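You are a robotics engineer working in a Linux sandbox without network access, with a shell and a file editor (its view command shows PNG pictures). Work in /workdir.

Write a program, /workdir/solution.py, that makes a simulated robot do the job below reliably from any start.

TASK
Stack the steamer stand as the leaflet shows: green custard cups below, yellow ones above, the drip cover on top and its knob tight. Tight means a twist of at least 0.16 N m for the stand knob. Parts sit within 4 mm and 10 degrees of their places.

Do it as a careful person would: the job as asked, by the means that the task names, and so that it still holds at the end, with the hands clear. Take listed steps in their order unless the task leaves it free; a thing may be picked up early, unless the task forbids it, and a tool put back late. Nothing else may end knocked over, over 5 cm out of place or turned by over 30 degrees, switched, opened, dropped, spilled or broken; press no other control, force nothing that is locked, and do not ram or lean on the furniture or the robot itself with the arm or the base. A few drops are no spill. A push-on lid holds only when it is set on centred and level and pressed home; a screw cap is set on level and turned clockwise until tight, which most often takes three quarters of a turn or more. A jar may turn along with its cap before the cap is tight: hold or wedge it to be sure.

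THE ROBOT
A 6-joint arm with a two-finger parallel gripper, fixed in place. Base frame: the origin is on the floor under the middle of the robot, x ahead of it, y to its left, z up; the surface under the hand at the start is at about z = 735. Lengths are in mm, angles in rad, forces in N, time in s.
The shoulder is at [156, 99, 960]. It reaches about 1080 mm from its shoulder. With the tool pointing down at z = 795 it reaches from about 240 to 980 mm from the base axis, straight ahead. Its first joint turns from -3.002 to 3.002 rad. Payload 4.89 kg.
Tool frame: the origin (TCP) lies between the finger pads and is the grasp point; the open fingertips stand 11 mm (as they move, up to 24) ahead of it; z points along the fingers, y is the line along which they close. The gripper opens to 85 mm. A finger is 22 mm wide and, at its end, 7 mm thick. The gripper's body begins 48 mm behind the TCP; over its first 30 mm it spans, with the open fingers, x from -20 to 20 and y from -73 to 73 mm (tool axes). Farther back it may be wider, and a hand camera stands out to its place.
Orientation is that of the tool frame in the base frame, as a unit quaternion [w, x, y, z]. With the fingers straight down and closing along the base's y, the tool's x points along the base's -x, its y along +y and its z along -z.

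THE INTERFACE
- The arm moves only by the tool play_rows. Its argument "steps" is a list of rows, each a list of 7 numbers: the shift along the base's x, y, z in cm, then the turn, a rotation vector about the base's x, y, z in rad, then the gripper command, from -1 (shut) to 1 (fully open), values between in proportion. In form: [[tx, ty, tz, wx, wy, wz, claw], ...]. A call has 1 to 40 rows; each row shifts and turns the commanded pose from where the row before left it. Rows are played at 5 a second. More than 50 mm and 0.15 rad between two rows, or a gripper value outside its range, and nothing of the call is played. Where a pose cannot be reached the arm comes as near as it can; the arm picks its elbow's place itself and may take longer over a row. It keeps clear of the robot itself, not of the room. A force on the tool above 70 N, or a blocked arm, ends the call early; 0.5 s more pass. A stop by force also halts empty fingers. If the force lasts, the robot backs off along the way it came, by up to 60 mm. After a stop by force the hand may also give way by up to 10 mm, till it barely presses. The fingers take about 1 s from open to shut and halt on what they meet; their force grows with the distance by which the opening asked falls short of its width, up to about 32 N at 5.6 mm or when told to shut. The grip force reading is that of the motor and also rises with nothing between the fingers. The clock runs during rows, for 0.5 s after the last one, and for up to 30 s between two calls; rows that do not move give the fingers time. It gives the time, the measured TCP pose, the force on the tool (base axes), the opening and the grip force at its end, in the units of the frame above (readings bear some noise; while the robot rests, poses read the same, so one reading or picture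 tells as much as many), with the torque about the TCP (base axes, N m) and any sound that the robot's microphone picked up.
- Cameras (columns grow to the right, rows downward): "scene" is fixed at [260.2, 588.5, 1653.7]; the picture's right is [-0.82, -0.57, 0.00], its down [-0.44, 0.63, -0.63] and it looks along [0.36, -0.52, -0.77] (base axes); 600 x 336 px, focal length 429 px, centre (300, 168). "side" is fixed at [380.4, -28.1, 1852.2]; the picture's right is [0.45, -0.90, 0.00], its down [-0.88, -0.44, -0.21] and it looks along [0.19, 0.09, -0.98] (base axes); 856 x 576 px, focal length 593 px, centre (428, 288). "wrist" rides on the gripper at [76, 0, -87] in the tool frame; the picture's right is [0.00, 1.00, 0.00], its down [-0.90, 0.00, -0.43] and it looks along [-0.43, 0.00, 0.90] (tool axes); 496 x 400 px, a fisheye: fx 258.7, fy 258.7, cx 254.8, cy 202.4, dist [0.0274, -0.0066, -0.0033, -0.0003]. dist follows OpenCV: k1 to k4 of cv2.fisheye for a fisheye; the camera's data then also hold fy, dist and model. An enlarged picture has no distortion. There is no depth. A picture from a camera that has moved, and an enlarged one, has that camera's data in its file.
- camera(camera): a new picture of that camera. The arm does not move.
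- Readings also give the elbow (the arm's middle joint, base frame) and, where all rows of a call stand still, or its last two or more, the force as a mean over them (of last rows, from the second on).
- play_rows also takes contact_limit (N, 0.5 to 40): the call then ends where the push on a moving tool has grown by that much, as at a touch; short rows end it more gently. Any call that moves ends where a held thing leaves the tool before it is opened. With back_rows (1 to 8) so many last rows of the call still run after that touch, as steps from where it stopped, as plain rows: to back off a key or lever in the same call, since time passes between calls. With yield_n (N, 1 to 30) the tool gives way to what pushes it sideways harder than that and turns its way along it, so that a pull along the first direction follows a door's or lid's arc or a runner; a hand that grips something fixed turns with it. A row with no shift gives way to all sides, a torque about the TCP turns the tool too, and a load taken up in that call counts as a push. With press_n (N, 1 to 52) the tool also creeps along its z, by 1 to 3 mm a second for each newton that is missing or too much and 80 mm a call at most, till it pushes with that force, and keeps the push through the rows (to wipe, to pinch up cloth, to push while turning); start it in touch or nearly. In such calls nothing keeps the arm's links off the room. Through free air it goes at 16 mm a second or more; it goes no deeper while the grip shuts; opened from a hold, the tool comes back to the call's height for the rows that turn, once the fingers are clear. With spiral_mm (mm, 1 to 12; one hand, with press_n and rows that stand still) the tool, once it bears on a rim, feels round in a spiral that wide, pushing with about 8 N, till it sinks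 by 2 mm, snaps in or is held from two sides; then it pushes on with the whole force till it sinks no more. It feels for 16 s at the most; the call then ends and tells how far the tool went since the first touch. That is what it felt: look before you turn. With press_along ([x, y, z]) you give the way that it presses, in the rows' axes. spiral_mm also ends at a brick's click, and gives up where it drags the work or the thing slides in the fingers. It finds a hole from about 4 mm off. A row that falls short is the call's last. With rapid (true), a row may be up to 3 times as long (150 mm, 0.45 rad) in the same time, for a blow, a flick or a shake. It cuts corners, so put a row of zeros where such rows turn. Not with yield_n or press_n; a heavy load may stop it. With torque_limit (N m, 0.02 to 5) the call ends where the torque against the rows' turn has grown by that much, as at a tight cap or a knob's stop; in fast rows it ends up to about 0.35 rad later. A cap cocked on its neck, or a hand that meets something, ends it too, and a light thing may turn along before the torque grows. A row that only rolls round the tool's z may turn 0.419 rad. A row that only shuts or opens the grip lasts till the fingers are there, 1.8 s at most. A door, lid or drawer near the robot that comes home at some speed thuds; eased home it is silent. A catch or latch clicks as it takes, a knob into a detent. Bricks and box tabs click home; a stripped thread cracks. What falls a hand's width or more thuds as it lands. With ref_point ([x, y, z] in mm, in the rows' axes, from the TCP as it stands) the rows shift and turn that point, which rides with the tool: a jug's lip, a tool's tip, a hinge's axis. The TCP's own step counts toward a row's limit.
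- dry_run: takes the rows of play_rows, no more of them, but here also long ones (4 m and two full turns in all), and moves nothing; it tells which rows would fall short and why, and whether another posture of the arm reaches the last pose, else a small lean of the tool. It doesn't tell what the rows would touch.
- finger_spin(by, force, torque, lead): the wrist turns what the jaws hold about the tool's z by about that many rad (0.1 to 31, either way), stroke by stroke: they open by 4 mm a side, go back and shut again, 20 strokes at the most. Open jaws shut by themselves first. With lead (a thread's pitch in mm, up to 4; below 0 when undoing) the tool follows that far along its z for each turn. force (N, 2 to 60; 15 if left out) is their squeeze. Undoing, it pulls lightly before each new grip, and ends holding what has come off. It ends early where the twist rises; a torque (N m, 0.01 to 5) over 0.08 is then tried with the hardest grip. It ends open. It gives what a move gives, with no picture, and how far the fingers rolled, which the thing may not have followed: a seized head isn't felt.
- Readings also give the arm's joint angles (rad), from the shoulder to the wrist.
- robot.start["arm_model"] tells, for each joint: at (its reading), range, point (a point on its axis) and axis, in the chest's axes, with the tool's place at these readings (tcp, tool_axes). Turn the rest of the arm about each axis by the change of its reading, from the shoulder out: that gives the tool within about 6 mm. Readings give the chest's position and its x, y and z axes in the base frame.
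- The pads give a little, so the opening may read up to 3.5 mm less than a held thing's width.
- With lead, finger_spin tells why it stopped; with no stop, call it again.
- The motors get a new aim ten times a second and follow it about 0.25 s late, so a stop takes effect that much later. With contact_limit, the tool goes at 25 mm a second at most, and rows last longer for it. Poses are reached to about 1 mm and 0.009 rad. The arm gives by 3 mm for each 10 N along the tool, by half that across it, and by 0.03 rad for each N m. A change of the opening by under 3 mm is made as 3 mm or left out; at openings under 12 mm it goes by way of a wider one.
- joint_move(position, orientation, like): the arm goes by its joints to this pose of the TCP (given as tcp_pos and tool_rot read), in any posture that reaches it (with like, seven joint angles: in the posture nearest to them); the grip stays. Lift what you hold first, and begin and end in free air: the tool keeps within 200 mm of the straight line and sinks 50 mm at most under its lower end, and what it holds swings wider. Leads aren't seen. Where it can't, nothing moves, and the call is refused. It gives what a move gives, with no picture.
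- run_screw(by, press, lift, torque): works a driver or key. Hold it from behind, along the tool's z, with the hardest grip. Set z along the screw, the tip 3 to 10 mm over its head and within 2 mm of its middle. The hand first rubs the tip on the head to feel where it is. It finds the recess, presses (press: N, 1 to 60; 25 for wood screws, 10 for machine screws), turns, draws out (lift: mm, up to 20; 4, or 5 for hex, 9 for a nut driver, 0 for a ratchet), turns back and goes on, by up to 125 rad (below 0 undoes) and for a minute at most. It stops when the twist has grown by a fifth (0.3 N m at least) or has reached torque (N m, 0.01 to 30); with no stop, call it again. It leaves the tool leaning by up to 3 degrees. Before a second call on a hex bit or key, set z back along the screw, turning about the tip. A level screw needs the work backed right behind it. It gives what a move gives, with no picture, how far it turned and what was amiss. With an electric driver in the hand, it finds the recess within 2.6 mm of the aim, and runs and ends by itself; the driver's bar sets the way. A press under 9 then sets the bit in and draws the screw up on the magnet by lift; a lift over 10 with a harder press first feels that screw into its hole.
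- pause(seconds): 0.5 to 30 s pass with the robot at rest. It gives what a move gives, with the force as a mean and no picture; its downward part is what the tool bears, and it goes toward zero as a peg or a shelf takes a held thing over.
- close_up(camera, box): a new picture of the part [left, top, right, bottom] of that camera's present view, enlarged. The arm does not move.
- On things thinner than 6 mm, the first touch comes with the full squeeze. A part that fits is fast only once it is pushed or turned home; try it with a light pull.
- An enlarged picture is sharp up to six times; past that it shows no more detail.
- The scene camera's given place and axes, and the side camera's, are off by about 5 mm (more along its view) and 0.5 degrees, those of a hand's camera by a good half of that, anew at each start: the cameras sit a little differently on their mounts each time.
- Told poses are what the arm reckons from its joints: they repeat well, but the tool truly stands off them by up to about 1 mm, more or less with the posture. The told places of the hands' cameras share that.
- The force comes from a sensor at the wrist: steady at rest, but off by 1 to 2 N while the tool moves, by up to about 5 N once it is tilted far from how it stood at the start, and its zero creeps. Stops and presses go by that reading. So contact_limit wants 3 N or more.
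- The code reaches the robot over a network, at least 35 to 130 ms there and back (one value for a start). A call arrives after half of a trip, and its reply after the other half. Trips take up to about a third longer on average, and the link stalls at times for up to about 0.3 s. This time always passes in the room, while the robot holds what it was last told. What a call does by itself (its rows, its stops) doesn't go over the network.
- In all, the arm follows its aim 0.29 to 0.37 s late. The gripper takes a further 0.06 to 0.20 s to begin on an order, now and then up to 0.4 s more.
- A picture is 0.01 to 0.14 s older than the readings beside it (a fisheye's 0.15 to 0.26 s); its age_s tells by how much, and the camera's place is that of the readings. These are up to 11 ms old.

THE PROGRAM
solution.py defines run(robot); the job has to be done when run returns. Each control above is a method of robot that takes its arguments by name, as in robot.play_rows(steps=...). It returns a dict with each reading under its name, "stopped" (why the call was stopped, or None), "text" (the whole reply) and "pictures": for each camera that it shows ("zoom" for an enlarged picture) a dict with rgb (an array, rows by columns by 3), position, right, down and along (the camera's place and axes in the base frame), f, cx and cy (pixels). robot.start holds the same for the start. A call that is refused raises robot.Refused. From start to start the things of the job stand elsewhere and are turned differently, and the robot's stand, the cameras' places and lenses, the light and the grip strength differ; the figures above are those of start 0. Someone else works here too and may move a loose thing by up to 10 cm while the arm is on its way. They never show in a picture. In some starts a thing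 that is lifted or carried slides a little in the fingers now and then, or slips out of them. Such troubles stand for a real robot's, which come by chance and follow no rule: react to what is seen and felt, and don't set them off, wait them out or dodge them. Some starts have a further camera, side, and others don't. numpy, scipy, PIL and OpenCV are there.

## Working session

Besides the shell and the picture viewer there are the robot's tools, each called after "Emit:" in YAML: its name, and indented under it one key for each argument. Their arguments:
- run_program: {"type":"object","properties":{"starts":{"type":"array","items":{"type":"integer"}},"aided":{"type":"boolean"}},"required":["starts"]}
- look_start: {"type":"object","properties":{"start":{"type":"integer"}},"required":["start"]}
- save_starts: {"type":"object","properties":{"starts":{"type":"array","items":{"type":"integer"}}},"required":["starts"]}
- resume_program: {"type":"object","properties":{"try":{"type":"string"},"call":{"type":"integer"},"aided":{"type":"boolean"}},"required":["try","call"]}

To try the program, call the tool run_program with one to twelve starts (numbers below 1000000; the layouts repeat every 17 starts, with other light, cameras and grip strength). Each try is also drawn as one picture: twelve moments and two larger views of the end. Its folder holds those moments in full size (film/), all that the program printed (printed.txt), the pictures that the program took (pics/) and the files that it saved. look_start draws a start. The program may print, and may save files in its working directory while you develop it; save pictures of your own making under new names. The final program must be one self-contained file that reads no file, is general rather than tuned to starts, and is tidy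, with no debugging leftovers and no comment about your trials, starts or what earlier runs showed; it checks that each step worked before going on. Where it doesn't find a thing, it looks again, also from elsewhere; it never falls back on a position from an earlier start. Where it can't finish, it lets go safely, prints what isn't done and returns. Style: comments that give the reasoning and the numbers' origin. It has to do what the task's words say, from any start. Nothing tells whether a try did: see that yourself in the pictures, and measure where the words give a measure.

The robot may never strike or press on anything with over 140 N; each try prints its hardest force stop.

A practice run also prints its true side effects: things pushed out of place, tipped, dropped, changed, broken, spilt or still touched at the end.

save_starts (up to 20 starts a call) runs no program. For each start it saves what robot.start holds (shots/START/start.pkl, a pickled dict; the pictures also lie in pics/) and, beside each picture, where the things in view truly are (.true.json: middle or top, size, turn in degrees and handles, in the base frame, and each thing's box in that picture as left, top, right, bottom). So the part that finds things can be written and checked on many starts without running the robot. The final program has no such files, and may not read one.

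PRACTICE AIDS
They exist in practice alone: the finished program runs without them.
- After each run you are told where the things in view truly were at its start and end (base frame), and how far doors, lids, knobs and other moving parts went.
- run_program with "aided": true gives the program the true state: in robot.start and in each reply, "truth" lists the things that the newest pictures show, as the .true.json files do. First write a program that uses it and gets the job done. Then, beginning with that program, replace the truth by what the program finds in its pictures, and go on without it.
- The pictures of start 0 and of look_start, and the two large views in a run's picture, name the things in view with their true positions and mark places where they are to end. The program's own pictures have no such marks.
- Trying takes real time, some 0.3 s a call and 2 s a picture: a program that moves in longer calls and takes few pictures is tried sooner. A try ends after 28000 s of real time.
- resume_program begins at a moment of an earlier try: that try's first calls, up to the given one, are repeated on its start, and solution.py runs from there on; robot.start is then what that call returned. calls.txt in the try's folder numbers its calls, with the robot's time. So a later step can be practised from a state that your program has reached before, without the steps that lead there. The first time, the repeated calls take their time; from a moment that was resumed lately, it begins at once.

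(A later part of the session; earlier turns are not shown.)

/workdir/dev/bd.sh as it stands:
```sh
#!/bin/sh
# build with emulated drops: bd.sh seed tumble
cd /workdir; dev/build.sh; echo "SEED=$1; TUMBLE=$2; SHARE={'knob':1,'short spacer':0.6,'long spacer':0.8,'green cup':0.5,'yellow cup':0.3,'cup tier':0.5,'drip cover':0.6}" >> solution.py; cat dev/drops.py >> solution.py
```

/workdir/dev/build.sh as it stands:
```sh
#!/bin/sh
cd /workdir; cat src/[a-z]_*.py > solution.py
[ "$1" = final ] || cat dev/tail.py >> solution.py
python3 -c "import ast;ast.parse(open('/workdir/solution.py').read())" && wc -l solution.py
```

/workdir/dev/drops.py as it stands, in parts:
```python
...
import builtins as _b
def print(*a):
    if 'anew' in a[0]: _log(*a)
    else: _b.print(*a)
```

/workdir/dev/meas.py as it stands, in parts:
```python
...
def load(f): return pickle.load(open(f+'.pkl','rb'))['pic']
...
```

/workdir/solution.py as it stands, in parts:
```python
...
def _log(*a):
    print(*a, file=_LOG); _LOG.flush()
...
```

Emit:
run_program:
  starts: [0,1,2,3,4,5,6,7]
  aided: true

```text
start 0: the program crashed; ended at 0 s after 0 calls; force stops 0; side effects: none; picture: runs/012_start0/film.png
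truly, at the start (base frame, mm): steamer stand foot middle [419.0, 6.0, 810.0], turned 3.0 degrees; short spacer middle [574.0, 12.0, 745.0], turned 64.0 degrees; cup tier middle [550.0, 185.0, 744.0], turned -90.0 degrees; green custard cup middle [751.0, 429.0, 750.0], turned 85.0 degrees; green custard cup middle [374.0, 128.0, 750.0], turned 171.0 degrees; green custard cup middle [322.0, -200.0, 750.0], turned 66.0 degrees; green custard cup middle [414.0, -261.0, 750.0], turned 9.0 degrees; long spacer middle [656.0, -46.0, 750.0], turned -2.0 degrees; cup tier middle [752.0, 164.0, 744.0], turned -19.0 degrees; yellow custard cup middle [681.0, 326.0, 750.0], turned -10.0 degrees; yellow custard cup middle [574.0, 328.0, 750.0], turned -179.0 degrees; yellow custard cup middle [668.0, -217.0, 750.0], turned -106.0 degrees; yellow custard cup middle [615.0, -317.0, 750.0], turned 46.0 degrees; short spacer middle [650.0, -145.0, 745.0], turned -53.0 degrees; drip cover middle [771.0, -50.0, 750.0], turned -173.0 degrees; stand knob middle [770.0, -302.0, 749.0], turned 90.0 degrees
truly, at the end (base frame, mm): steamer stand foot middle [419.0, 6.0, 810.0], turned 3.0 degrees; short spacer middle [574.0, 12.0, 745.0], turned 64.0 degrees; cup tier middle [550.0, 185.0, 744.0], turned -90.0 degrees; green custard cup middle [751.0, 429.0, 750.0], turned 85.0 degrees; green custard cup middle [374.0, 128.0, 750.0], turned 171.0 degrees; green custard cup middle [322.0, -200.0, 750.0], turned 66.0 degrees; green custard cup middle [414.0, -261.0, 750.0], turned 9.0 degrees; long spacer middle [656.0, -46.0, 750.0], turned -2.0 degrees; cup tier middle [752.0, 164.0, 744.0], turned -19.0 degrees; yellow custard cup middle [681.0, 326.0, 750.0], turned -10.0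 degrees; yellow custard cup middle [574.0, 328.0, 750.0], turned -179.0 degrees; yellow custard cup middle [668.0, -217.0, 750.0], turned -106.0 degrees; yellow custard cup middle [615.0, -317.0, 750.0], turned 46.0 degrees; short spacer middle [650.0, -145.0, 745.0], turned -53.0 degrees; drip cover middle [771.0, -50.0, 750.0], turned -173.0 degrees; stand knob middle [770.0, -302.0, 749.0], turned 90.0 degrees
Traceback (most recent call last):
  File "solution.py", line 1584, in run
    try: _run(_Proxy(robot))
         ~~~~^^^^^^^^^^^^^^^
  File "solution.py", line 1505, in run
    job.insist(action)
    ~~~~~~~~~~^^^^^^^^
  File "solution.py", line 1488, in insist
    return action(*arguments)
  File "solution.py", line 1558, in w
    if cls and not show: _log('>', name, *[getattr(x, 'name', None) or getattr(getattr(x, 'kind', None), 'name', None) or (_f(x) if np.size(x) < 4 else '') for x in a[1:] if not callable(x)])
                         ~~~~^^^^^^^^^^^^^^^^^^^^^^^^^^^^^^^^^^^^^^^^^^^^^^^^^^^^^^^^^^^^^^^^^^^^^^^^^^^^^^^^^^^^^^^^^^^^^^^^^^^^^^^^^^^^^^^^^^^^^^^^^^^^^^^^^^^^^^^^^^^^^^^^^^^^^^^^^^^^^^^^^^
  File "solution.py", line 1520, in _log
    print(*a, file=_LOG); _LOG.flush()
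    ~~~~~^^^^^^^^^^^^^^^
TypeError: print() got an unexpected keyword argument 'file'

During handling of the above exception, another exception occurred:

Traceback (most recent call last):
  File "solution.py", line 1586, in run
    _log(_tb.format_exc()); print(_tb.format_exc()[-400:])
    ~~~~^^^^^^^^^^^^^^^^^^
  File "solution.py", line 1520, in _log
    print(*a, file=_LOG); _LOG.flush()
    ~~~~~^^^^^^^^^^^^^^^
TypeError: print() got an unexpected keyword argument 'file'

start 1: the program crashed; ended at 0 s after 0 calls; force stops 0; side effects: none; picture: runs/012_start1/film.png
truly, at the start (base frame, mm): steamer stand foot middle [673.0, 519.0, 810.0], turned 38.0 degrees; short spacer middle [630.0, 395.0, 745.0], turned -115.0 degrees; cup tier middle [341.0, 391.0, 744.0], turned -176.0 degrees; green custard cup middle [227.0, 652.0, 750.0], turned 24.0 degrees; green custard cup middle [361.0, 853.0, 750.0], turned 45.0 degrees; green custard cup middle [946.0, 215.0, 750.0], turned -119.0 degrees; green custard cup middle [688.0, 275.0, 750.0], turned -137.0 degrees; long spacer middle [688.0, 681.0, 750.0], turned -88.0 degrees; cup tier middle [481.0, 651.0, 744.0], turned -31.0 degrees; yellow custard cup middle [238.0, 548.0, 750.0], turned 142.0 degrees; yellow custard cup middle [450.0, 880.0, 750.0], turned -61.0 degrees; yellow custard cup middle [916.0, 305.0, 750.0], turned -163.0 degrees; yellow custard cup middle [718.0, 146.0, 750.0], turned 68.0 degrees; short spacer middle [833.0, 250.0, 745.0], turned 141.0 degrees; drip cover middle [826.0, 412.0, 750.0], turned -44.0 degrees; stand knob middle [461.0, 215.0, 749.0], turned 14.0 degrees
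truly, at the end (base frame, mm): steamer stand foot middle [673.0, 519.0, 810.0], turned 38.0 degrees; short spacer middle [630.0, 395.0, 745.0], turned -115.0 degrees; cup tier middle [341.0, 391.0, 744.0], turned -176.0 degrees; green custard cup middle [227.0, 652.0, 750.0], turned 24.0 degrees; green custard cup middle [361.0, 853.0, 750.0], turned 45.0 degrees; green custard cup middle [946.0, 215.0, 750.0], turned -119.0 degrees; green custard cup middle [688.0, 275.0, 750.0], turned -137.0 degrees; long spacer middle [688.0, 681.0, 750.0], turned -88.0 degrees; cup tier middle [481.0, 651.0, 744.0], turned -31.0 degrees; yellow custard cup middle [238.0, 548.0, 750.0], turned 142.0 degrees; yellow custard cup middle [450.0, 880.0, 750.0], turned -61.0 degrees; yellow custard cup middle [916.0, 305.0, 750.0], turned -163.0 degrees; yellow custard cup middle [718.0, 146.0, 750.0], turned 68.0 degrees; short spacer middle [833.0, 250.0, 745.0], turned 141.0 degrees; drip cover middle [826.0, 412.0, 750.0], turned -44.0 degrees; stand knob middle [461.0, 215.0, 749.0], turned 14.0 degrees
Traceback (most recent call last):
  File "solution.py", line 1584, in run
    try: _run(_Proxy(robot))
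         ~~~~^^^^^^^^^^^^^^^
  File "solution.py", line 1505, in run
    job.insist(action)
    ~~~~~~~~~~^^^^^^^^
  File "solution.py", line 1488, in insist
    return action(*arguments)
  File "solution.py", line 1558, in w
    if cls and not show: _log('>', name, *[getattr(x, 'name', None) or getattr(getattr(x, 'kind', None), 'name', None) or (_f(x) if np.size(x) < 4 else '') for x in a[1:] if not callable(x)])
                         ~~~~^^^^^^^^^^^^^^^^^^^^^^^^^^^^^^^^^^^^^^^^^^^^^^^^^^^^^^^^^^^^^^^^^^^^^^^^^^^^^^^^^^^^^^^^^^^^^^^^^^^^^^^^^^^^^^^^^^^^^^^^^^^^^^^^^^^^^^^^^^^^^^^^^^^^^^^^^^^^^^^^^^
  File "solution.py", line 1520, in _log
    print(*a, file=_LOG); _LOG.flush()
    ~~~~~^^^^^^^^^^^^^^^
TypeError: print() got an unexpected keyword argument 'file'

During handling of the above exception, another exception occurred:

Traceback (most recent call last):
  File "solution.py", line 1586, in run
    _log(_tb.format_exc()); print(_tb.format_exc()[-400:])
    ~~~~^^^^^^^^^^^^^^^^^^
  File "solution.py", line 1520, in _log
    print(*a, file=_LOG); _LOG.flush()
    ~~~~~^^^^^^^^^^^^^^^
TypeError: print() got an unexpected keyword argument 'file'

start 2: the program crashed; ended at 0 s after 0 calls; force stops 0; side effects: none; picture: runs/012_start2/film.png
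truly, at the start (base frame, mm): steamer stand foot middle [481.0, 2.0, 810.0], turned 104.0 degrees; short spacer middle [617.0, -404.0, 745.0], turned -36.0 degrees; cup tier middle [441.0, 193.0, 744.0], turned 93.0 degrees; green custard cup middle [516.0, 398.0, 750.0], turned -30.0 degrees; green custard cup middle [778.0, 456.0, 750.0], turned -100.0 degrees; green custard cup middle [399.0, -152.0, 750.0], turned 76.0 degrees; green custard cup middle [588.0, -291.0, 750.0], turned -6.0 degrees; long spacer middle [823.0, 19.0, 750.0], turned -33.0 degrees; cup tier middle [726.0, 165.0, 744.0], turned -98.0 degrees; yellow custard cup middle [631.0, 424.0, 750.0], turned -144.0 degrees; yellow custard cup middle [433.0, 328.0, 750.0], turned 157.0 degrees; yellow custard cup middle [814.0, -271.0, 750.0], turned -23.0 degrees; yellow custard cup middle [709.0, -275.0, 750.0], turned 96.0 degrees; short spacer middle [669.0, 40.0, 745.0], turned 148.0 degrees; drip cover middle [758.0, -109.0, 750.0], turned -86.0 degrees; stand knob middle [513.0, -214.0, 749.0], turned -91.0 degrees
truly, at the end (base frame, mm): steamer stand foot middle [481.0, 2.0, 810.0], turned 104.0 degrees; short spacer middle [617.0, -404.0, 745.0], turned -36.0 degrees; cup tier middle [441.0, 193.0, 744.0], turned 93.0 degrees; green custard cup middle [516.0, 398.0, 750.0], turned -30.0 degrees; green custard cup middle [778.0, 456.0, 750.0], turned -100.0 degrees; green custard cup middle [399.0, -152.0, 750.0], turned 76.0 degrees; green custard cup middle [588.0, -291.0, 750.0], turned -6.0 degrees; long spacer middle [823.0, 19.0, 750.0], turned -33.0 degrees; cup tier middle [726.0, 165.0, 744.0], turned -98.0 degrees; yellow custard cup middle [631.0, 424.0, 750.0], turned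 -144.0 degrees; yellow custard cup middle [433.0, 328.0, 750.0], turned 157.0 degrees; yellow custard cup middle [814.0, -271.0, 750.0], turned -23.0 degrees; yellow custard cup middle [709.0, -275.0, 750.0], turned 96.0 degrees; short spacer middle [669.0, 40.0, 745.0], turned 148.0 degrees; drip cover middle [758.0, -109.0, 750.0], turned -86.0 degrees; stand knob middle [513.0, -214.0, 749.0], turned -91.0 degrees
Traceback (most recent call last):
  File "solution.py", line 1584, in run
    try: _run(_Proxy(robot))
         ~~~~^^^^^^^^^^^^^^^
  File "solution.py", line 1505, in run
    job.insist(action)
    ~~~~~~~~~~^^^^^^^^
  File "solution.py", line 1488, in insist
    return action(*arguments)
  File "solution.py", line 1558, in w
    if cls and not show: _log('>', name, *[getattr(x, 'name', None) or getattr(getattr(x, 'kind', None), 'name', None) or (_f(x) if np.size(x) < 4 else '') for x in a[1:] if not callable(x)])
                         ~~~~^^^^^^^^^^^^^^^^^^^^^^^^^^^^^^^^^^^^^^^^^^^^^^^^^^^^^^^^^^^^^^^^^^^^^^^^^^^^^^^^^^^^^^^^^^^^^^^^^^^^^^^^^^^^^^^^^^^^^^^^^^^^^^^^^^^^^^^^^^^^^^^^^^^^^^^^^^^^^^^^^^
  File "solution.py", line 1520, in _log
    print(*a, file=_LOG); _LOG.flush()
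    ~~~~~^^^^^^^^^^^^^^^
TypeError: print() got an unexpected keyword argument 'file'

During handling of the above exception, another exception occurred:

Traceback (most recent call last):
  File "solution.py", line 1586, in run
    _log(_tb.format_exc()); print(_tb.format_exc()[-400:])
    ~~~~^^^^^^^^^^^^^^^^^^
  File "solution.py", line 1520, in _log
    print(*a, file=_LOG); _LOG.flush()
    ~~~~~^^^^^^^^^^^^^^^
TypeError: print() got an unexpected keyword argument 'file'

start 3: the program crashed; ended at 0 s after 0 calls; force stops 0; side effects: none; picture: runs/012_start3/film.png
truly, at the start (base frame, mm): steamer stand foot middle [549.0, 402.0, 810.0], turned -46.0 degrees; short spacer middle [626.0, 156.0, 745.0], turned 169.0 degrees; cup tier middle [272.0, 369.0, 744.0], turned 46.0 degrees; green custard cup middle [227.0, 641.0, 750.0], turned -110.0 degrees; green custard cup middle [367.0, 500.0, 750.0], turned 166.0 degrees; green custard cup middle [557.0, 239.0, 750.0], turned 111.0 degrees; green custard cup middle [872.0, 72.0, 750.0], turned 149.0 degrees; long spacer middle [468.0, 267.0, 750.0], turned 179.0 degrees; cup tier middle [516.0, 622.0, 744.0], turned -45.0 degrees; yellow custard cup middle [84.0, 438.0, 750.0], turned -134.0 degrees; yellow custard cup middle [301.0, 737.0, 750.0], turned -114.0 degrees; yellow custard cup middle [428.0, 206.0, 750.0], turned -11.0 degrees; yellow custard cup middle [533.0, 118.0, 750.0], turned -62.0 degrees; short spacer middle [894.0, 259.0, 745.0], turned -8.0 degrees; drip cover middle [759.0, 342.0, 750.0], turned -58.0 degrees; stand knob middle [742.0, 54.0, 749.0], turned -41.0 degrees
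truly, at the end (base frame, mm): steamer stand foot middle [549.0, 402.0, 810.0], turned -46.0 degrees; short spacer middle [626.0, 156.0, 745.0], turned 169.0 degrees; cup tier middle [272.0, 369.0, 744.0], turned 46.0 degrees; green custard cup middle [227.0, 641.0, 750.0], turned -110.0 degrees; green custard cup middle [367.0, 500.0, 750.0], turned 166.0 degrees; green custard cup middle [557.0, 239.0, 750.0], turned 111.0 degrees; green custard cup middle [872.0, 72.0, 750.0], turned 149.0 degrees; long spacer middle [468.0, 267.0, 750.0], turned 179.0 degrees; cup tier middle [516.0, 622.0, 744.0], turned -45.0 degrees; yellow custard cup middle [84.0, 438.0, 750.0], turned -134.0 degrees; yellow custard cup middle [301.0, 737.0, 750.0], turned -114.0 degrees; yellow custard cup middle [428.0, 206.0, 750.0], turned -11.0 degrees; yellow custard cup middle [533.0, 118.0, 750.0], turned -62.0 degrees; short spacer middle [894.0, 259.0, 745.0], turned -8.0 degrees; drip cover middle [759.0, 342.0, 750.0], turned -58.0 degrees; stand knob middle [742.0, 54.0, 749.0], turned -41.0 degrees
Traceback (most recent call last):
  File "solution.py", line 1584, in run
    try: _run(_Proxy(robot))
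         ~~~~^^^^^^^^^^^^^^^
  File "solution.py", line 1505, in run
    job.insist(action)
    ~~~~~~~~~~^^^^^^^^
  File "solution.py", line 1488, in insist
    return action(*arguments)
  File "solution.py", line 1558, in w
    if cls and not show: _log('>', name, *[getattr(x, 'name', None) or getattr(getattr(x, 'kind', None), 'name', None) or (_f(x) if np.size(x) < 4 else '') for x in a[1:] if not callable(x)])
                         ~~~~^^^^^^^^^^^^^^^^^^^^^^^^^^^^^^^^^^^^^^^^^^^^^^^^^^^^^^^^^^^^^^^^^^^^^^^^^^^^^^^^^^^^^^^^^^^^^^^^^^^^^^^^^^^^^^^^^^^^^^^^^^^^^^^^^^^^^^^^^^^^^^^^^^^^^^^^^^^^^^^^^^
  File "solution.py", line 1520, in _log
    print(*a, file=_LOG); _LOG.flush()
    ~~~~~^^^^^^^^^^^^^^^
TypeError: print() got an unexpected keyword argument 'file'

During handling of the above exception, another exception occurred:

Traceback (most recent call last):
  File "solution.py", line 1586, in run
    _log(_tb.format_exc()); print(_tb.format_exc()[-400:])
    ~~~~^^^^^^^^^^^^^^^^^^
  File "solution.py", line 1520, in _log
    print(*a, file=_LOG); _LOG.flush()
    ~~~~~^^^^^^^^^^^^^^^
TypeError: print() got an unexpected keyword argument 'file'

start 4: the program crashed; ended at 0 s after 0 calls; force stops 0; side effects: none; picture: runs/012_start4/film.png
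truly, at the start (base frame, mm): steamer stand foot middle [571.0, 655.0, 810.0], turned -50.0 degrees; short spacer middle [369.0, 519.0, 745.0], turned 18.0 degrees; cup tier middle [270.0, 606.0, 744.0], turned -46.0 degrees; green custard cup middle [300.0, 835.0, 750.0], turned -42.0 degrees; green custard cup middle [322.0, 462.0, 750.0], turned 67.0 degrees; green custard cup middle [669.0, 201.0, 750.0], turned 142.0 degrees; green custard cup middle [470.0, 222.0, 750.0], turned -129.0 degrees; long spacer middle [490.0, 286.0, 750.0], turned 140.0 degrees; cup tier middle [400.0, 750.0, 744.0], turned -44.0 degrees; yellow custard cup middle [223.0, 796.0, 750.0], turned -108.0 degrees; yellow custard cup middle [348.0, 962.0, 750.0], turned 34.0 degrees; yellow custard cup middle [464.0, 482.0, 750.0], turned -16.0 degrees; yellow custard cup middle [877.0, 465.0, 750.0], turned 106.0 degrees; short spacer middle [509.0, 348.0, 745.0], turned 112.0 degrees; drip cover middle [696.0, 518.0, 750.0], turned 126.0 degrees; stand knob middle [448.0, 401.0, 749.0], turned 19.0 degrees
truly, at the end (base frame, mm): steamer stand foot middle [571.0, 655.0, 810.0], turned -50.0 degrees; short spacer middle [369.0, 519.0, 745.0], turned 18.0 degrees; cup tier middle [270.0, 606.0, 744.0], turned -46.0 degrees; green custard cup middle [300.0, 835.0, 750.0], turned -42.0 degrees; green custard cup middle [322.0, 462.0, 750.0], turned 67.0 degrees; green custard cup middle [669.0, 201.0, 750.0], turned 142.0 degrees; green custard cup middle [470.0, 222.0, 750.0], turned -129.0 degrees; long spacer middle [490.0, 286.0, 750.0], turned 140.0 degrees; cup tier middle [400.0, 750.0, 744.0], turned -44.0 degrees; yellow custard cup middle [223.0, 796.0, 750.0], turned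 -108.0 degrees; yellow custard cup middle [348.0, 962.0, 750.0], turned 34.0 degrees; yellow custard cup middle [464.0, 482.0, 750.0], turned -16.0 degrees; yellow custard cup middle [877.0, 465.0, 750.0], turned 106.0 degrees; short spacer middle [509.0, 348.0, 745.0], turned 112.0 degrees; drip cover middle [696.0, 518.0, 750.0], turned 126.0 degrees; stand knob middle [448.0, 401.0, 749.0], turned 19.0 degrees
Traceback (most recent call last):
  File "solution.py", line 1584, in run
    try: _run(_Proxy(robot))
         ~~~~^^^^^^^^^^^^^^^
  File "solution.py", line 1505, in run
    job.insist(action)
    ~~~~~~~~~~^^^^^^^^
  File "solution.py", line 1488, in insist
    return action(*arguments)
  File "solution.py", line 1558, in w
    if cls and not show: _log('>', name, *[getattr(x, 'name', None) or getattr(getattr(x, 'kind', None), 'name', None) or (_f(x) if np.size(x) < 4 else '') for x in a[1:] if not callable(x)])
                         ~~~~^^^^^^^^^^^^^^^^^^^^^^^^^^^^^^^^^^^^^^^^^^^^^^^^^^^^^^^^^^^^^^^^^^^^^^^^^^^^^^^^^^^^^^^^^^^^^^^^^^^^^^^^^^^^^^^^^^^^^^^^^^^^^^^^^^^^^^^^^^^^^^^^^^^^^^^^^^^^^^^^^^
  File "solution.py", line 1520, in _log
    print(*a, file=_LOG); _LOG.flush()
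    ~~~~~^^^^^^^^^^^^^^^
TypeError: print() got an unexpected keyword argument 'file'

During handling of the above exception, another exception occurred:

Traceback (most recent call last):
  File "solution.py", line 1586, in run
    _log(_tb.format_exc()); print(_tb.format_exc()[-400:])
    ~~~~^^^^^^^^^^^^^^^^^^
  File "solution.py", line 1520, in _log
    print(*a, file=_LOG); _LOG.flush()
    ~~~~~^^^^^^^^^^^^^^^
TypeError: print() got an unexpected keyword argument 'file'

start 5: the program crashed; ended at 0 s after 0 calls; force stops 0; side effects: none; picture: runs/012_start5/film.png
truly, at the start (base frame, mm): steamer stand foot middle [558.0, 554.0, 810.0], turned -46.0 degrees; short spacer middle [485.0, 412.0, 745.0], turned -77.0 degrees; cup tier middle [374.0, 618.0, 744.0], turned -47.0 degrees; green custard cup middle [352.0, 960.0, 750.0], turned -159.0 degrees; green custard cup middle [179.0, 472.0, 750.0], turned 119.0 degrees; green custard cup middle [603.0, 158.0, 750.0], turned 140.0 degrees; green custard cup middle [521.0, 354.0, 750.0], turned -135.0 degrees; long spacer middle [423.0, 476.0, 750.0], turned 131.0 degrees; cup tier middle [501.0, 763.0, 744.0], turned -47.0 degrees; yellow custard cup middle [211.0, 760.0, 750.0], turned 130.0 degrees; yellow custard cup middle [342.0, 823.0, 750.0], turned 65.0 degrees; yellow custard cup middle [692.0, 285.0, 750.0], turned -5.0 degrees; yellow custard cup middle [764.0, 210.0, 750.0], turned 20.0 degrees; short spacer middle [644.0, 444.0, 745.0], turned 22.0 degrees; drip cover middle [762.0, 495.0, 750.0], turned -43.0 degrees; stand knob middle [587.0, 391.0, 749.0], turned -169.0 degrees
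truly, at the end (base frame, mm): steamer stand foot middle [558.0, 554.0, 810.0], turned -46.0 degrees; short spacer middle [485.0, 412.0, 745.0], turned -77.0 degrees; cup tier middle [374.0, 618.0, 744.0], turned -47.0 degrees; green custard cup middle [352.0, 960.0, 750.0], turned -159.0 degrees; green custard cup middle [179.0, 472.0, 750.0], turned 119.0 degrees; green custard cup middle [603.0, 158.0, 750.0], turned 140.0 degrees; green custard cup middle [521.0, 354.0, 750.0], turned -135.0 degrees; long spacer middle [423.0, 476.0, 750.0], turned 131.0 degrees; cup tier middle [501.0, 763.0, 744.0], turned -47.0 degrees; yellow custard cup middle [211.0, 760.0, 750.0], turned 130.0 degrees; yellow custard cup middle [342.0, 823.0, 750.0], turned 65.0 degrees; yellow custard cup middle [692.0, 285.0, 750.0], turned -5.0 degrees; yellow custard cup middle [764.0, 210.0, 750.0], turned 20.0 degrees; short spacer middle [644.0, 444.0, 745.0], turned 22.0 degrees; drip cover middle [762.0, 495.0, 750.0], turned -43.0 degrees; stand knob middle [587.0, 391.0, 749.0], turned -169.0 degrees
Traceback (most recent call last):
  File "solution.py", line 1584, in run
    try: _run(_Proxy(robot))
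         ~~~~^^^^^^^^^^^^^^^
  File "solution.py", line 1505, in run
    job.insist(action)
    ~~~~~~~~~~^^^^^^^^
  File "solution.py", line 1488, in insist
    return action(*arguments)
  File "solution.py", line 1558, in w
    if cls and not show: _log('>', name, *[getattr(x, 'name', None) or getattr(getattr(x, 'kind', None), 'name', None) or (_f(x) if np.size(x) < 4 else '') for x in a[1:] if not callable(x)])
                         ~~~~^^^^^^^^^^^^^^^^^^^^^^^^^^^^^^^^^^^^^^^^^^^^^^^^^^^^^^^^^^^^^^^^^^^^^^^^^^^^^^^^^^^^^^^^^^^^^^^^^^^^^^^^^^^^^^^^^^^^^^^^^^^^^^^^^^^^^^^^^^^^^^^^^^^^^^^^^^^^^^^^^^
  File "solution.py", line 1520, in _log
    print(*a, file=_LOG); _LOG.flush()
    ~~~~~^^^^^^^^^^^^^^^
TypeError: print() got an unexpected keyword argument 'file'

During handling of the above exception, another exception occurred:

Traceback (most recent call last):
  File "solution.py", line 1586, in run
    _log(_tb.format_exc()); print(_tb.format_exc()[-400:])
    ~~~~^^^^^^^^^^^^^^^^^^
  File "solution.py", line 1520, in _log
    print(*a, file=_LOG); _LOG.flush()
    ~~~~~^^^^^^^^^^^^^^^
TypeError: print() got an unexpected keyword argument 'file'

start 6: the program crashed; ended at 0 s after 0 calls; force stops 0; side effects: none; picture: runs/012_start6/film.png
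truly, at the start (base frame, mm): steamer stand foot middle [630.0, -100.0, 810.0], turned -90.0 degrees; short spacer middle [391.0, -226.0, 745.0], turned 65.0 degrees; cup tier middle [534.0, 80.0, 744.0], turned -93.0 degrees; green custard cup middle [479.0, 237.0, 750.0], turned 21.0 degrees; green custard cup middle [770.0, -101.0, 750.0], turned 147.0 degrees; green custard cup middle [719.0, -519.0, 750.0], turned -113.0 degrees; green custard cup middle [736.0, -434.0, 750.0], turned -122.0 degrees; long spacer middle [645.0, -425.0, 750.0], turned 29.0 degrees; cup tier middle [736.0, 104.0, 744.0], turned -74.0 degrees; yellow custard cup middle [410.0, -95.0, 750.0], turned 17.0 degrees; yellow custard cup middle [515.0, -130.0, 750.0], turned 75.0 degrees; yellow custard cup middle [644.0, -507.0, 750.0], turned -172.0 degrees; yellow custard cup middle [477.0, -249.0, 750.0], turned -46.0 degrees; short spacer middle [547.0, -481.0, 745.0], turned -20.0 degrees; drip cover middle [677.0, -276.0, 750.0], turned -91.0 degrees; stand knob middle [398.0, -332.0, 749.0], turned 14.0 degrees
truly, at the end (base frame, mm): steamer stand foot middle [630.0, -100.0, 810.0], turned -90.0 degrees; short spacer middle [391.0, -226.0, 745.0], turned 65.0 degrees; cup tier middle [534.0, 80.0, 744.0], turned -93.0 degrees; green custard cup middle [479.0, 237.0, 750.0], turned 21.0 degrees; green custard cup middle [770.0, -101.0, 750.0], turned 147.0 degrees; green custard cup middle [719.0, -519.0, 750.0], turned -113.0 degrees; green custard cup middle [736.0, -434.0, 750.0], turned -122.0 degrees; long spacer middle [645.0, -425.0, 750.0], turned 29.0 degrees; cup tier middle [736.0, 104.0, 744.0], turned -74.0 degrees; yellow custard cup middle [410.0, -95.0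, 750.0], turned 17.0 degrees; yellow custard cup middle [515.0, -130.0, 750.0], turned 75.0 degrees; yellow custard cup middle [644.0, -507.0, 750.0], turned -172.0 degrees; yellow custard cup middle [477.0, -249.0, 750.0], turned -46.0 degrees; short spacer middle [547.0, -481.0, 745.0], turned -20.0 degrees; drip cover middle [677.0, -276.0, 750.0], turned -91.0 degrees; stand knob middle [398.0, -332.0, 749.0], turned 14.0 degrees
Traceback (most recent call last):
  File "solution.py", line 1584, in run
    try: _run(_Proxy(robot))
         ~~~~^^^^^^^^^^^^^^^
  File "solution.py", line 1505, in run
    job.insist(action)
    ~~~~~~~~~~^^^^^^^^
  File "solution.py", line 1488, in insist
    return action(*arguments)
  File "solution.py", line 1558, in w
    if cls and not show: _log('>', name, *[getattr(x, 'name', None) or getattr(getattr(x, 'kind', None), 'name', None) or (_f(x) if np.size(x) < 4 else '') for x in a[1:] if not callable(x)])
                         ~~~~^^^^^^^^^^^^^^^^^^^^^^^^^^^^^^^^^^^^^^^^^^^^^^^^^^^^^^^^^^^^^^^^^^^^^^^^^^^^^^^^^^^^^^^^^^^^^^^^^^^^^^^^^^^^^^^^^^^^^^^^^^^^^^^^^^^^^^^^^^^^^^^^^^^^^^^^^^^^^^^^^^
  File "solution.py", line 1520, in _log
    print(*a, file=_LOG); _LOG.flush()
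    ~~~~~^^^^^^^^^^^^^^^
TypeError: print() got an unexpected keyword argument 'file'

During handling of the above exception, another exception occurred:

Traceback (most recent call last):
  File "solution.py", line 1586, in run
    _log(_tb.format_exc()); print(_tb.format_exc()[-400:])
    ~~~~^^^^^^^^^^^^^^^^^^
  File "solution.py", line 1520, in _log
    print(*a, file=_LOG); _LOG.flush()
    ~~~~~^^^^^^^^^^^^^^^
TypeError: print() got an unexpected keyword argument 'file'

start 7: the program crashed; ended at 0 s after 0 calls; force stops 0; side effects: none; picture: runs/012_start7/film.png
truly, at the start (base frame, mm): steamer stand foot middle [401.0, 334.0, 810.0], turned -48.0 degrees; short spacer middle [460.0, 457.0, 745.0], turned -8.0 degrees; cup tier middle [176.0, 425.0, 744.0], turned 96.0 degrees; green custard cup middle [320.0, 532.0, 750.0], turned 18.0 degrees; green custard cup middle [82.0, 730.0, 750.0], turned 174.0 degrees; green custard cup middle [541.0, 477.0, 750.0], turned 155.0 degrees; green custard cup middle [704.0, 153.0, 750.0], turned 16.0 degrees; long spacer middle [510.0, 166.0, 750.0], turned -16.0 degrees; cup tier middle [461.0, 669.0, 744.0], turned -39.0 degrees; yellow custard cup middle [252.0, 663.0, 750.0], turned 174.0 degrees; yellow custard cup middle [304.0, 821.0, 750.0], turned 76.0 degrees; yellow custard cup middle [761.0, 228.0, 750.0], turned -129.0 degrees; yellow custard cup middle [814.0, 446.0, 750.0], turned 159.0 degrees; short spacer middle [371.0, 496.0, 745.0], turned 23.0 degrees; drip cover middle [668.0, 363.0, 750.0], turned 70.0 degrees; stand knob middle [440.0, 143.0, 749.0], turned 69.0 degrees
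truly, at the end (base frame, mm): steamer stand foot middle [401.0, 334.0, 810.0], turned -48.0 degrees; short spacer middle [460.0, 457.0, 745.0], turned -8.0 degrees; cup tier middle [176.0, 425.0, 744.0], turned 96.0 degrees; green custard cup middle [320.0, 532.0, 750.0], turned 18.0 degrees; green custard cup middle [82.0, 730.0, 750.0], turned 174.0 degrees; green custard cup middle [541.0, 477.0, 750.0], turned 155.0 degrees; green custard cup middle [704.0, 153.0, 750.0], turned 16.0 degrees; long spacer middle [510.0, 166.0, 750.0], turned -16.0 degrees; cup tier middle [461.0, 669.0, 744.0], turned -39.0 degrees; yellow custard cup middle [252.0, 663.0, 750.0], turned 174.0 degrees; yellow custard cup middle [304.0, 821.0, 750.0], turned 76.0 degrees; yellow custard cup middle [761.0, 228.0, 750.0], turned -129.0 degrees; yellow custard cup middle [814.0, 446.0, 750.0], turned 159.0 degrees; short spacer middle [371.0, 496.0, 745.0], turned 23.0 degrees; drip cover middle [668.0, 363.0, 750.0], turned 70.0 degrees; stand knob middle [440.0, 143.0, 749.0], turned 69.0 degrees
Traceback (most recent call last):
  File "solution.py", line 1584, in run
    try: _run(_Proxy(robot))
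         ~~~~^^^^^^^^^^^^^^^
  File "solution.py", line 1505, in run
    job.insist(action)
    ~~~~~~~~~~^^^^^^^^
  File "solution.py", line 1488, in insist
    return action(*arguments)
  File "solution.py", line 1558, in w
    if cls and not show: _log('>', name, *[getattr(x, 'name', None) or getattr(getattr(x, 'kind', None), 'name', None) or (_f(x) if np.size(x) < 4 else '') for x in a[1:] if not callable(x)])
                         ~~~~^^^^^^^^^^^^^^^^^^^^^^^^^^^^^^^^^^^^^^^^^^^^^^^^^^^^^^^^^^^^^^^^^^^^^^^^^^^^^^^^^^^^^^^^^^^^^^^^^^^^^^^^^^^^^^^^^^^^^^^^^^^^^^^^^^^^^^^^^^^^^^^^^^^^^^^^^^^^^^^^^^
  File "solution.py", line 1520, in _log
    print(*a, file=_LOG); _LOG.flush()
    ~~~~~^^^^^^^^^^^^^^^
TypeError: print() got an unexpected keyword argument 'file'

During handling of the above exception, another exception occurred:

Traceback (most recent call last):
  File "solution.py", line 1586, in run
    _log(_tb.format_exc()); print(_tb.format_exc()[-400:])
    ~~~~^^^^^^^^^^^^^^^^^^
  File "solution.py", line 1520, in _log
    print(*a, file=_LOG); _LOG.flush()
    ~~~~~^^^^^^^^^^^^^^^
TypeError: print() got an unexpected keyword argument 'file'
```

```bash
cd /workdir && python3 - <<'E'
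s=open('dev/drops.py').read()
s=s.replace("""def print(*a):
    if 'anew' in a[0]: _log(*a)
    else: _b.print(*a)""","""def print(*a, **k):
    if not k and 'anew' in str(a[0]): _log(*a)
    else: _b.print(*a, **k)""")
open('dev/drops.py','w').write(s)
E
cat > dev/smoke.py <<'E'
# runs solution.py against a robot that has the start of shots/0 and raises at the first call
import runpy,pickle,os,tempfile,glob
st=pickle.load(open(sorted(glob.glob('/workdir/shots/*/start.pkl'))[0],'rb'))
os.chdir(tempfile.mkdtemp())
class Stop(BaseException): pass
class R:
    start=st
    class Refused(Exception): pass
    def __getattr__(s,n):
        def f(**k): raise Stop(n)
        return f
try: runpy.run_path('/workdir/solution.py')['run'](R())
except Stop as e: print('smoke ok, first call', e)
E
dev/bd.sh 1 1.0 && python3 dev/smoke.py
```

```text
1587 solution.py
smoke ok, first call play_rows
```

Emit:
run_program:
  starts: [0,1,2,3,4,5,6,7]
  aided: true

```text
start 0: the program ran to its end; ended at 332 s after 167 calls; force stops 0; side effects: custard green2 is still touched; picture: runs/013_start0/film.png
truly, at the start (base frame, mm): steamer stand foot middle [419.0, 6.0, 810.0], turned 3.0 degrees; short spacer middle [574.0, 12.0, 745.0], turned 64.0 degrees; cup tier middle [550.0, 185.0, 744.0], turned -90.0 degrees; green custard cup middle [751.0, 429.0, 750.0], turned 85.0 degrees; green custard cup middle [374.0, 128.0, 750.0], turned 171.0 degrees; green custard cup middle [322.0, -200.0, 750.0], turned 66.0 degrees; green custard cup middle [414.0, -261.0, 750.0], turned 9.0 degrees; long spacer middle [656.0, -46.0, 750.0], turned -2.0 degrees; cup tier middle [752.0, 164.0, 744.0], turned -19.0 degrees; yellow custard cup middle [681.0, 326.0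, 750.0], turned -10.0 degrees; yellow custard cup middle [574.0, 328.0, 750.0], turned -179.0 degrees; yellow custard cup middle [668.0, -217.0, 750.0], turned -106.0 degrees; yellow custard cup middle [615.0, -317.0, 750.0], turned 46.0 degrees; short spacer middle [650.0, -145.0, 745.0], turned -53.0 degrees; drip cover middle [771.0, -50.0, 750.0], turned -173.0 degrees; stand knob middle [770.0, -302.0, 749.0], turned 90.0 degrees
truly, at the end (base frame, mm): steamer stand foot middle [419.0, 6.0, 810.0], turned 3.0 degrees; short spacer middle [419.0, 5.0, 759.0], turned 47.0 degrees; cup tier middle [419.0, 6.0, 778.0], turned -89.0 degrees; green custard cup middle [751.0, 429.0, 750.0], turned 85.0 degrees; green custard cup middle [456.0, -30.0, 771.0], turned -32.0 degrees; green custard cup middle [327.0, -205.0, 815.0], turned 66.0 degrees; green custard cup middle [414.0, -261.0, 750.0], turned 9.0 degrees; long spacer middle [656.0, -46.0, 750.0], turned -2.0 degrees; cup tier middle [752.0, 164.0, 744.0], turned -19.0 degrees; yellow custard cup middle [681.0, 326.0, 750.0], turned -10.0 degrees; yellow custard cup middle [574.0, 328.0, 750.0], turned -179.0 degrees; yellow custard cup middle [668.0, -217.0, 750.0], turned -106.0 degrees; yellow custard cup middle [615.0, -317.0, 750.0], turned 46.0 degrees; short spacer middle [650.0, -145.0, 745.0], turned -53.0 degrees; drip cover middle [771.0, -50.0, 750.0], turned -173.0 degrees; stand knob middle [770.0, -302.0, 749.0], turned 90.0 degrees
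Gave up, as a move fell short (out of reach). Not done: setting the green cup, setting the green cup, setting the green cup, setting the long spacer, setting the cup tier, setting the yellow cup, setting the yellow cup, setting the yellow cup, setting the yellow cup, setting the short spacer, setting the drip cover, setting the knob, tightening the knob.

start 1: the program ran to its end; ended at 510 s after 283 calls; force stops 0; side effects: none; picture: runs/013_start1/film.png
truly, at the start (base frame, mm): steamer stand foot middle [673.0, 519.0, 810.0], turned 38.0 degrees; short spacer middle [630.0, 395.0, 745.0], turned -115.0 degrees; cup tier middle [341.0, 391.0, 744.0], turned -176.0 degrees; green custard cup middle [227.0, 652.0, 750.0], turned 24.0 degrees; green custard cup middle [361.0, 853.0, 750.0], turned 45.0 degrees; green custard cup middle [946.0, 215.0, 750.0], turned -119.0 degrees; green custard cup middle [688.0, 275.0, 750.0], turned -137.0 degrees; long spacer middle [688.0, 681.0, 750.0], turned -88.0 degrees; cup tier middle [481.0, 651.0, 744.0], turned -31.0 degrees; yellow custard cup middle [238.0, 548.0, 750.0], turned 142.0 degrees; yellow custard cup middle [450.0, 880.0, 750.0], turned -61.0 degrees; yellow custard cup middle [916.0, 305.0, 750.0], turned -163.0 degrees; yellow custard cup middle [718.0, 146.0, 750.0], turned 68.0 degrees; short spacer middle [833.0, 250.0, 745.0], turned 141.0 degrees; drip cover middle [826.0, 412.0, 750.0], turned -44.0 degrees; stand knob middle [461.0, 215.0, 749.0], turned 14.0 degrees
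truly, at the end (base frame, mm): steamer stand foot middle [673.0, 519.0, 810.0], turned 38.0 degrees; short spacer middle [673.0, 519.0, 759.0], turned -96.0 degrees; cup tier middle [341.0, 391.0, 744.0], turned -176.0 degrees; green custard cup middle [678.0, 569.0, 771.0], turned -149.0 degrees; green custard cup middle [404.0, 721.0, 750.0], turned -79.0 degrees; green custard cup middle [623.0, 526.0, 773.0], turned -143.0 degrees; green custard cup middle [723.0, 513.0, 773.0], turned 12.0 degrees; long spacer middle [688.0, 681.0, 750.0], turned -88.0 degrees; cup tier middle [673.0, 519.0, 778.0], turned -52.0 degrees; yellow custard cup middle [238.0, 548.0, 750.0], turned 142.0 degrees; yellow custard cup middle [450.0, 880.0, 750.0], turned -61.0 degrees; yellow custard cup middle [916.0, 305.0, 750.0], turned -163.0 degrees; yellow custard cup middle [718.0, 146.0, 750.0], turned 68.0 degrees; short spacer middle [833.0, 250.0, 745.0], turned 141.0 degrees; drip cover middle [826.0, 412.0, 750.0], turned -44.0 degrees; stand knob middle [461.0, 215.0, 749.0], turned 14.0 degrees
Gave up, as the green cup isn't between the fingers. Not done: setting the green cup, setting the long spacer, setting the cup tier, setting the yellow cup, setting the yellow cup, setting the yellow cup, setting the yellow cup, setting the short spacer, setting the drip cover, setting the knob, tightening the knob.

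start 2: the program ran to its end; ended at 313 s after 158 calls; force stops 0; side effects: custard green1 is still touched; picture: runs/013_start2/film.png
truly, at the start (base frame, mm): steamer stand foot middle [481.0, 2.0, 810.0], turned 104.0 degrees; short spacer middle [617.0, -404.0, 745.0], turned -36.0 degrees; cup tier middle [441.0, 193.0, 744.0], turned 93.0 degrees; green custard cup middle [516.0, 398.0, 750.0], turned -30.0 degrees; green custard cup middle [778.0, 456.0, 750.0], turned -100.0 degrees; green custard cup middle [399.0, -152.0, 750.0], turned 76.0 degrees; green custard cup middle [588.0, -291.0, 750.0], turned -6.0 degrees; long spacer middle [823.0, 19.0, 750.0], turned -33.0 degrees; cup tier middle [726.0, 165.0, 744.0], turned -98.0 degrees; yellow custard cup middle [631.0, 424.0, 750.0], turned -144.0 degrees; yellow custard cup middle [433.0, 328.0, 750.0], turned 157.0 degrees; yellow custard cup middle [814.0, -271.0, 750.0], turned -23.0 degrees; yellow custard cup middle [709.0, -275.0, 750.0], turned 96.0 degrees; short spacer middle [669.0, 40.0, 745.0], turned 148.0 degrees; drip cover middle [758.0, -109.0, 750.0], turned -86.0 degrees; stand knob middle [513.0, -214.0, 749.0], turned -91.0 degrees
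truly, at the end (base frame, mm): steamer stand foot middle [481.0, 2.0, 810.0], turned 104.0 degrees; short spacer middle [617.0, -404.0, 745.0], turned -36.0 degrees; cup tier middle [481.0, 2.0, 778.0], turned 104.0 degrees; green custard cup middle [507.0, 46.0, 771.0], turned 170.0 degrees; green custard cup middle [773.0, 452.0, 812.0], turned -99.0 degrees; green custard cup middle [524.0, -23.0, 773.0], turned -109.0 degrees; green custard cup middle [438.0, 29.0, 773.0], turned -1.0 degrees; long spacer middle [823.0, 19.0, 750.0], turned -33.0 degrees; cup tier middle [726.0, 165.0, 744.0], turned -98.0 degrees; yellow custard cup middle [631.0, 424.0, 750.0], turned -144.0 degrees; yellow custard cup middle [433.0, 328.0, 750.0], turned 157.0 degrees; yellow custard cup middle [814.0, -271.0, 750.0], turned -23.0 degrees; yellow custard cup middle [709.0, -275.0, 750.0], turned 96.0 degrees; short spacer middle [481.0, 2.0, 759.0], turned 143.0 degrees; drip cover middle [758.0, -109.0, 750.0], turned -86.0 degrees; stand knob middle [513.0, -214.0, 749.0], turned -91.0 degrees
Gave up, as there is no free way. Not done: setting the green cup, setting the long spacer, setting the cup tier, setting the yellow cup, setting the yellow cup, setting the yellow cup, setting the yellow cup, setting the short spacer, setting the drip cover, setting the knob, tightening the knob.

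start 3: the program ran to its end; ended at 1193 s after 659 calls; force stops 0; side effects: none; picture: runs/013_start3/film.png
truly, at the start (base frame, mm): steamer stand foot middle [549.0, 402.0, 810.0], turned -46.0 degrees; short spacer middle [626.0, 156.0, 745.0], turned 169.0 degrees; cup tier middle [272.0, 369.0, 744.0], turned 46.0 degrees; green custard cup middle [227.0, 641.0, 750.0], turned -110.0 degrees; green custard cup middle [367.0, 500.0, 750.0], turned 166.0 degrees; green custard cup middle [557.0, 239.0, 750.0], turned 111.0 degrees; green custard cup middle [872.0, 72.0, 750.0], turned 149.0 degrees; long spacer middle [468.0, 267.0, 750.0], turned 179.0 degrees; cup tier middle [516.0, 622.0, 744.0], turned -45.0 degrees; yellow custard cup middle [84.0, 438.0, 750.0], turned -134.0 degrees; yellow custard cup middle [301.0, 737.0, 750.0], turned -114.0 degrees; yellow custard cup middle [428.0, 206.0, 750.0], turned -11.0 degrees; yellow custard cup middle [533.0, 118.0, 750.0], turned -62.0 degrees; short spacer middle [894.0, 259.0, 745.0], turned -8.0 degrees; drip cover middle [759.0, 342.0, 750.0], turned -58.0 degrees; stand knob middle [742.0, 54.0, 749.0], turned -41.0 degrees
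truly, at the end (base frame, mm): steamer stand foot middle [549.0, 402.0, 810.0], turned -46.0 degrees; short spacer middle [549.0, 402.0, 759.0], turned -178.0 degrees; cup tier middle [549.0, 402.0, 826.0], turned 44.0 degrees; green custard cup middle [548.0, 351.0, 773.0], turned 83.0 degrees; green custard cup middle [499.0, 403.0, 773.0], turned 108.0 degrees; green custard cup middle [599.0, 402.0, 773.0], turned -92.0 degrees; green custard cup middle [549.0, 452.0, 773.0], turned 51.0 degrees; long spacer middle [549.0, 402.0, 802.0], turned -109.0 degrees; cup tier middle [549.0, 401.0, 778.0], turned -46.0 degrees; yellow custard cup middle [499.0, 402.0, 821.0], turned 145.0 degrees; yellow custard cup middle [550.0, 452.0, 821.0], turned 82.0 degrees; yellow custard cup middle [600.0, 401.0, 821.0], turned 147.0 degrees; yellow custard cup middle [549.0, 351.0, 821.0], turned -105.0 degrees; short spacer middle [549.0, 402.0, 845.0], turned 82.0 degrees; drip cover middle [549.0, 402.0, 859.0], turned -46.0 degrees; stand knob middle [458.0, -3.0, 749.0], turned -143.0 degrees
Gave up, as the fingers missed the knob. Not done: setting the knob, tightening the knob.

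start 4: the program ran to its end; ended at 560 s after 306 calls; force stops 0; side effects: none; picture: runs/013_start4/film.png
truly, at the start (base frame, mm): steamer stand foot middle [571.0, 655.0, 810.0], turned -50.0 degrees; short spacer middle [369.0, 519.0, 745.0], turned 18.0 degrees; cup tier middle [270.0, 606.0, 744.0], turned -46.0 degrees; green custard cup middle [300.0, 835.0, 750.0], turned -42.0 degrees; green custard cup middle [322.0, 462.0, 750.0], turned 67.0 degrees; green custard cup middle [669.0, 201.0, 750.0], turned 142.0 degrees; green custard cup middle [470.0, 222.0, 750.0], turned -129.0 degrees; long spacer middle [490.0, 286.0, 750.0], turned 140.0 degrees; cup tier middle [400.0, 750.0, 744.0], turned -44.0 degrees; yellow custard cup middle [223.0, 796.0, 750.0], turned -108.0 degrees; yellow custard cup middle [348.0, 962.0, 750.0], turned 34.0 degrees; yellow custard cup middle [464.0, 482.0, 750.0], turned -16.0 degrees; yellow custard cup middle [877.0, 465.0, 750.0], turned 106.0 degrees; short spacer middle [509.0, 348.0, 745.0], turned 112.0 degrees; drip cover middle [696.0, 518.0, 750.0], turned 126.0 degrees; stand knob middle [448.0, 401.0, 749.0], turned 19.0 degrees
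truly, at the end (base frame, mm): 
Gave up, as the green cup isn't between the fingers. Not done: setting the green cup, setting the long spacer, setting the cup tier, setting the yellow cup, setting the yellow cup, setting the yellow cup, setting the yellow cup, setting the short spacer, setting the drip cover, setting the knob, tightening the knob.

start 5: the program ran to its end; ended at 1183 s after 666 calls; force stops 0; side effects: none; picture: runs/013_start5/film.png
truly, at the start (base frame, mm): steamer stand foot middle [558.0, 554.0, 810.0], turned -46.0 degrees; short spacer middle [485.0, 412.0, 745.0], turned -77.0 degrees; cup tier middle [374.0, 618.0, 744.0], turned -47.0 degrees; green custard cup middle [352.0, 960.0, 750.0], turned -159.0 degrees; green custard cup middle [179.0, 472.0, 750.0], turned 119.0 degrees; green custard cup middle [603.0, 158.0, 750.0], turned 140.0 degrees; green custard cup middle [521.0, 354.0, 750.0], turned -135.0 degrees; long spacer middle [423.0, 476.0, 750.0], turned 131.0 degrees; cup tier middle [501.0, 763.0, 744.0], turned -47.0 degrees; yellow custard cup middle [211.0, 760.0, 750.0], turned 130.0 degrees; yellow custard cup middle [342.0, 823.0, 750.0], turned 65.0 degrees; yellow custard cup middle [692.0, 285.0, 750.0], turned -5.0 degrees; yellow custard cup middle [764.0, 210.0, 750.0], turned 20.0 degrees; short spacer middle [644.0, 444.0, 745.0], turned 22.0 degrees; drip cover middle [762.0, 495.0, 750.0], turned -43.0 degrees; stand knob middle [587.0, 391.0, 749.0], turned -169.0 degrees
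truly, at the end (base frame, mm): steamer stand foot middle [558.0, 554.0, 810.0], turned -46.0 degrees; short spacer middle [558.0, 555.0, 845.0], turned -31.0 degrees; cup tier middle [558.0, 554.0, 778.0], turned -46.0 degrees; green custard cup middle [558.0, 504.0, 773.0], turned -148.0 degrees; green custard cup middle [558.0, 603.0, 773.0], turned -45.0 degrees; green custard cup middle [508.0, 556.0, 773.0], turned 124.0 degrees; green custard cup middle [608.0, 555.0, 773.0], turned 8.0 degrees; long spacer middle [558.0, 555.0, 802.0], turned -155.0 degrees; cup tier middle [558.0, 554.0, 826.0], turned -46.0 degrees; yellow custard cup middle [556.0, 504.0, 821.0], turned 137.0 degrees; yellow custard cup middle [559.0, 604.0, 821.0], turned -101.0 degrees; yellow custard cup middle [607.0, 553.0, 821.0], turned 171.0 degrees; yellow custard cup middle [508.0, 555.0, 821.0], turned 1.0 degrees; short spacer middle [558.0, 555.0, 759.0], turned 36.0 degrees; drip cover middle [558.0, 554.0, 859.0], turned -33.0 degrees; stand knob middle [558.0, 554.0, 889.0], turned -19.0 degrees
The stand is stacked and its knob is tight.

start 6: the program ran to its end; ended at 417 s after 228 calls; force stops 0; side effects: none; picture: runs/013_start6/film.png
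truly, at the start (base frame, mm): steamer stand foot middle [630.0, -100.0, 810.0], turned -90.0 degrees; short spacer middle [391.0, -226.0, 745.0], turned 65.0 degrees; cup tier middle [534.0, 80.0, 744.0], turned -93.0 degrees; green custard cup middle [479.0, 237.0, 750.0], turned 21.0 degrees; green custard cup middle [770.0, -101.0, 750.0], turned 147.0 degrees; green custard cup middle [719.0, -519.0, 750.0], turned -113.0 degrees; green custard cup middle [736.0, -434.0, 750.0], turned -122.0 degrees; long spacer middle [645.0, -425.0, 750.0], turned 29.0 degrees; cup tier middle [736.0, 104.0, 744.0], turned -74.0 degrees; yellow custard cup middle [410.0, -95.0, 750.0], turned 17.0 degrees; yellow custard cup middle [515.0, -130.0, 750.0], turned 75.0 degrees; yellow custard cup middle [644.0, -507.0, 750.0], turned -172.0 degrees; yellow custard cup middle [477.0, -249.0, 750.0], turned -46.0 degrees; short spacer middle [547.0, -481.0, 745.0], turned -20.0 degrees; drip cover middle [677.0, -276.0, 750.0], turned -91.0 degrees; stand knob middle [398.0, -332.0, 749.0], turned 14.0 degrees
truly, at the end (base frame, mm): 
Gave up, as the green cup isn't between the fingers. Not done: setting the green cup, setting the green cup, setting the long spacer, setting the cup tier, setting the yellow cup, setting the yellow cup, setting the yellow cup, setting the yellow cup, setting the short spacer, setting the drip cover, setting the knob, tightening the knob.

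start 7: the program ran to its end; ended at 989 s after 438 calls; force stops 0; side effects: none; picture: runs/013_start7/film.png
truly, at the start (base frame, mm): steamer stand foot middle [401.0, 334.0, 810.0], turned -48.0 degrees; short spacer middle [460.0, 457.0, 745.0], turned -8.0 degrees; cup tier middle [176.0, 425.0, 744.0], turned 96.0 degrees; green custard cup middle [320.0, 532.0, 750.0], turned 18.0 degrees; green custard cup middle [82.0, 730.0, 750.0], turned 174.0 degrees; green custard cup middle [541.0, 477.0, 750.0], turned 155.0 degrees; green custard cup middle [704.0, 153.0, 750.0], turned 16.0 degrees; long spacer middle [510.0, 166.0, 750.0], turned -16.0 degrees; cup tier middle [461.0, 669.0, 744.0], turned -39.0 degrees; yellow custard cup middle [252.0, 663.0, 750.0], turned 174.0 degrees; yellow custard cup middle [304.0, 821.0, 750.0], turned 76.0 degrees; yellow custard cup middle [761.0, 228.0, 750.0], turned -129.0 degrees; yellow custard cup middle [814.0, 446.0, 750.0], turned 159.0 degrees; short spacer middle [371.0, 496.0, 745.0], turned 23.0 degrees; drip cover middle [668.0, 363.0, 750.0], turned 70.0 degrees; stand knob middle [440.0, 143.0, 749.0], turned 69.0 degrees
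truly, at the end (base frame, mm): steamer stand foot middle [401.0, 334.0, 810.0], turned -48.0 degrees; short spacer middle [402.0, 334.0, 759.0], turned -6.0 degrees; cup tier middle [401.0, 334.0, 778.0], turned 42.0 degrees; green custard cup middle [452.0, 331.0, 773.0], turned 102.0 degrees; green custard cup middle [405.0, 384.0, 771.0], turned -11.0 degrees; green custard cup middle [449.0, 432.0, 750.0], turned 61.0 degrees; green custard cup middle [351.0, 337.0, 773.0], turned 0.0 degrees; long spacer middle [510.0, 166.0, 750.0], turned -16.0 degrees; cup tier middle [461.0, 669.0, 744.0], turned -39.0 degrees; yellow custard cup middle [252.0, 663.0, 750.0], turned 174.0 degrees; yellow custard cup middle [304.0, 821.0, 750.0], turned 76.0 degrees; yellow custard cup middle [761.0, 228.0, 750.0], turned -129.0 degrees; yellow custard cup middle [814.0, 446.0, 750.0], turned 159.0 degrees; short spacer middle [371.0, 496.0, 745.0], turned 23.0 degrees; drip cover middle [668.0, 363.0, 750.0], turned 70.0 degrees; stand knob middle [440.0, 143.0, 749.0], turned 69.0 degrees
Gave up, as no green cup is in sight. Not done: setting the green cup, setting the long spacer, setting the cup tier, setting the yellow cup, setting the yellow cup, setting the yellow cup, setting the yellow cup, setting the short spacer, setting the drip cover, setting the knob, tightening the knob.
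```

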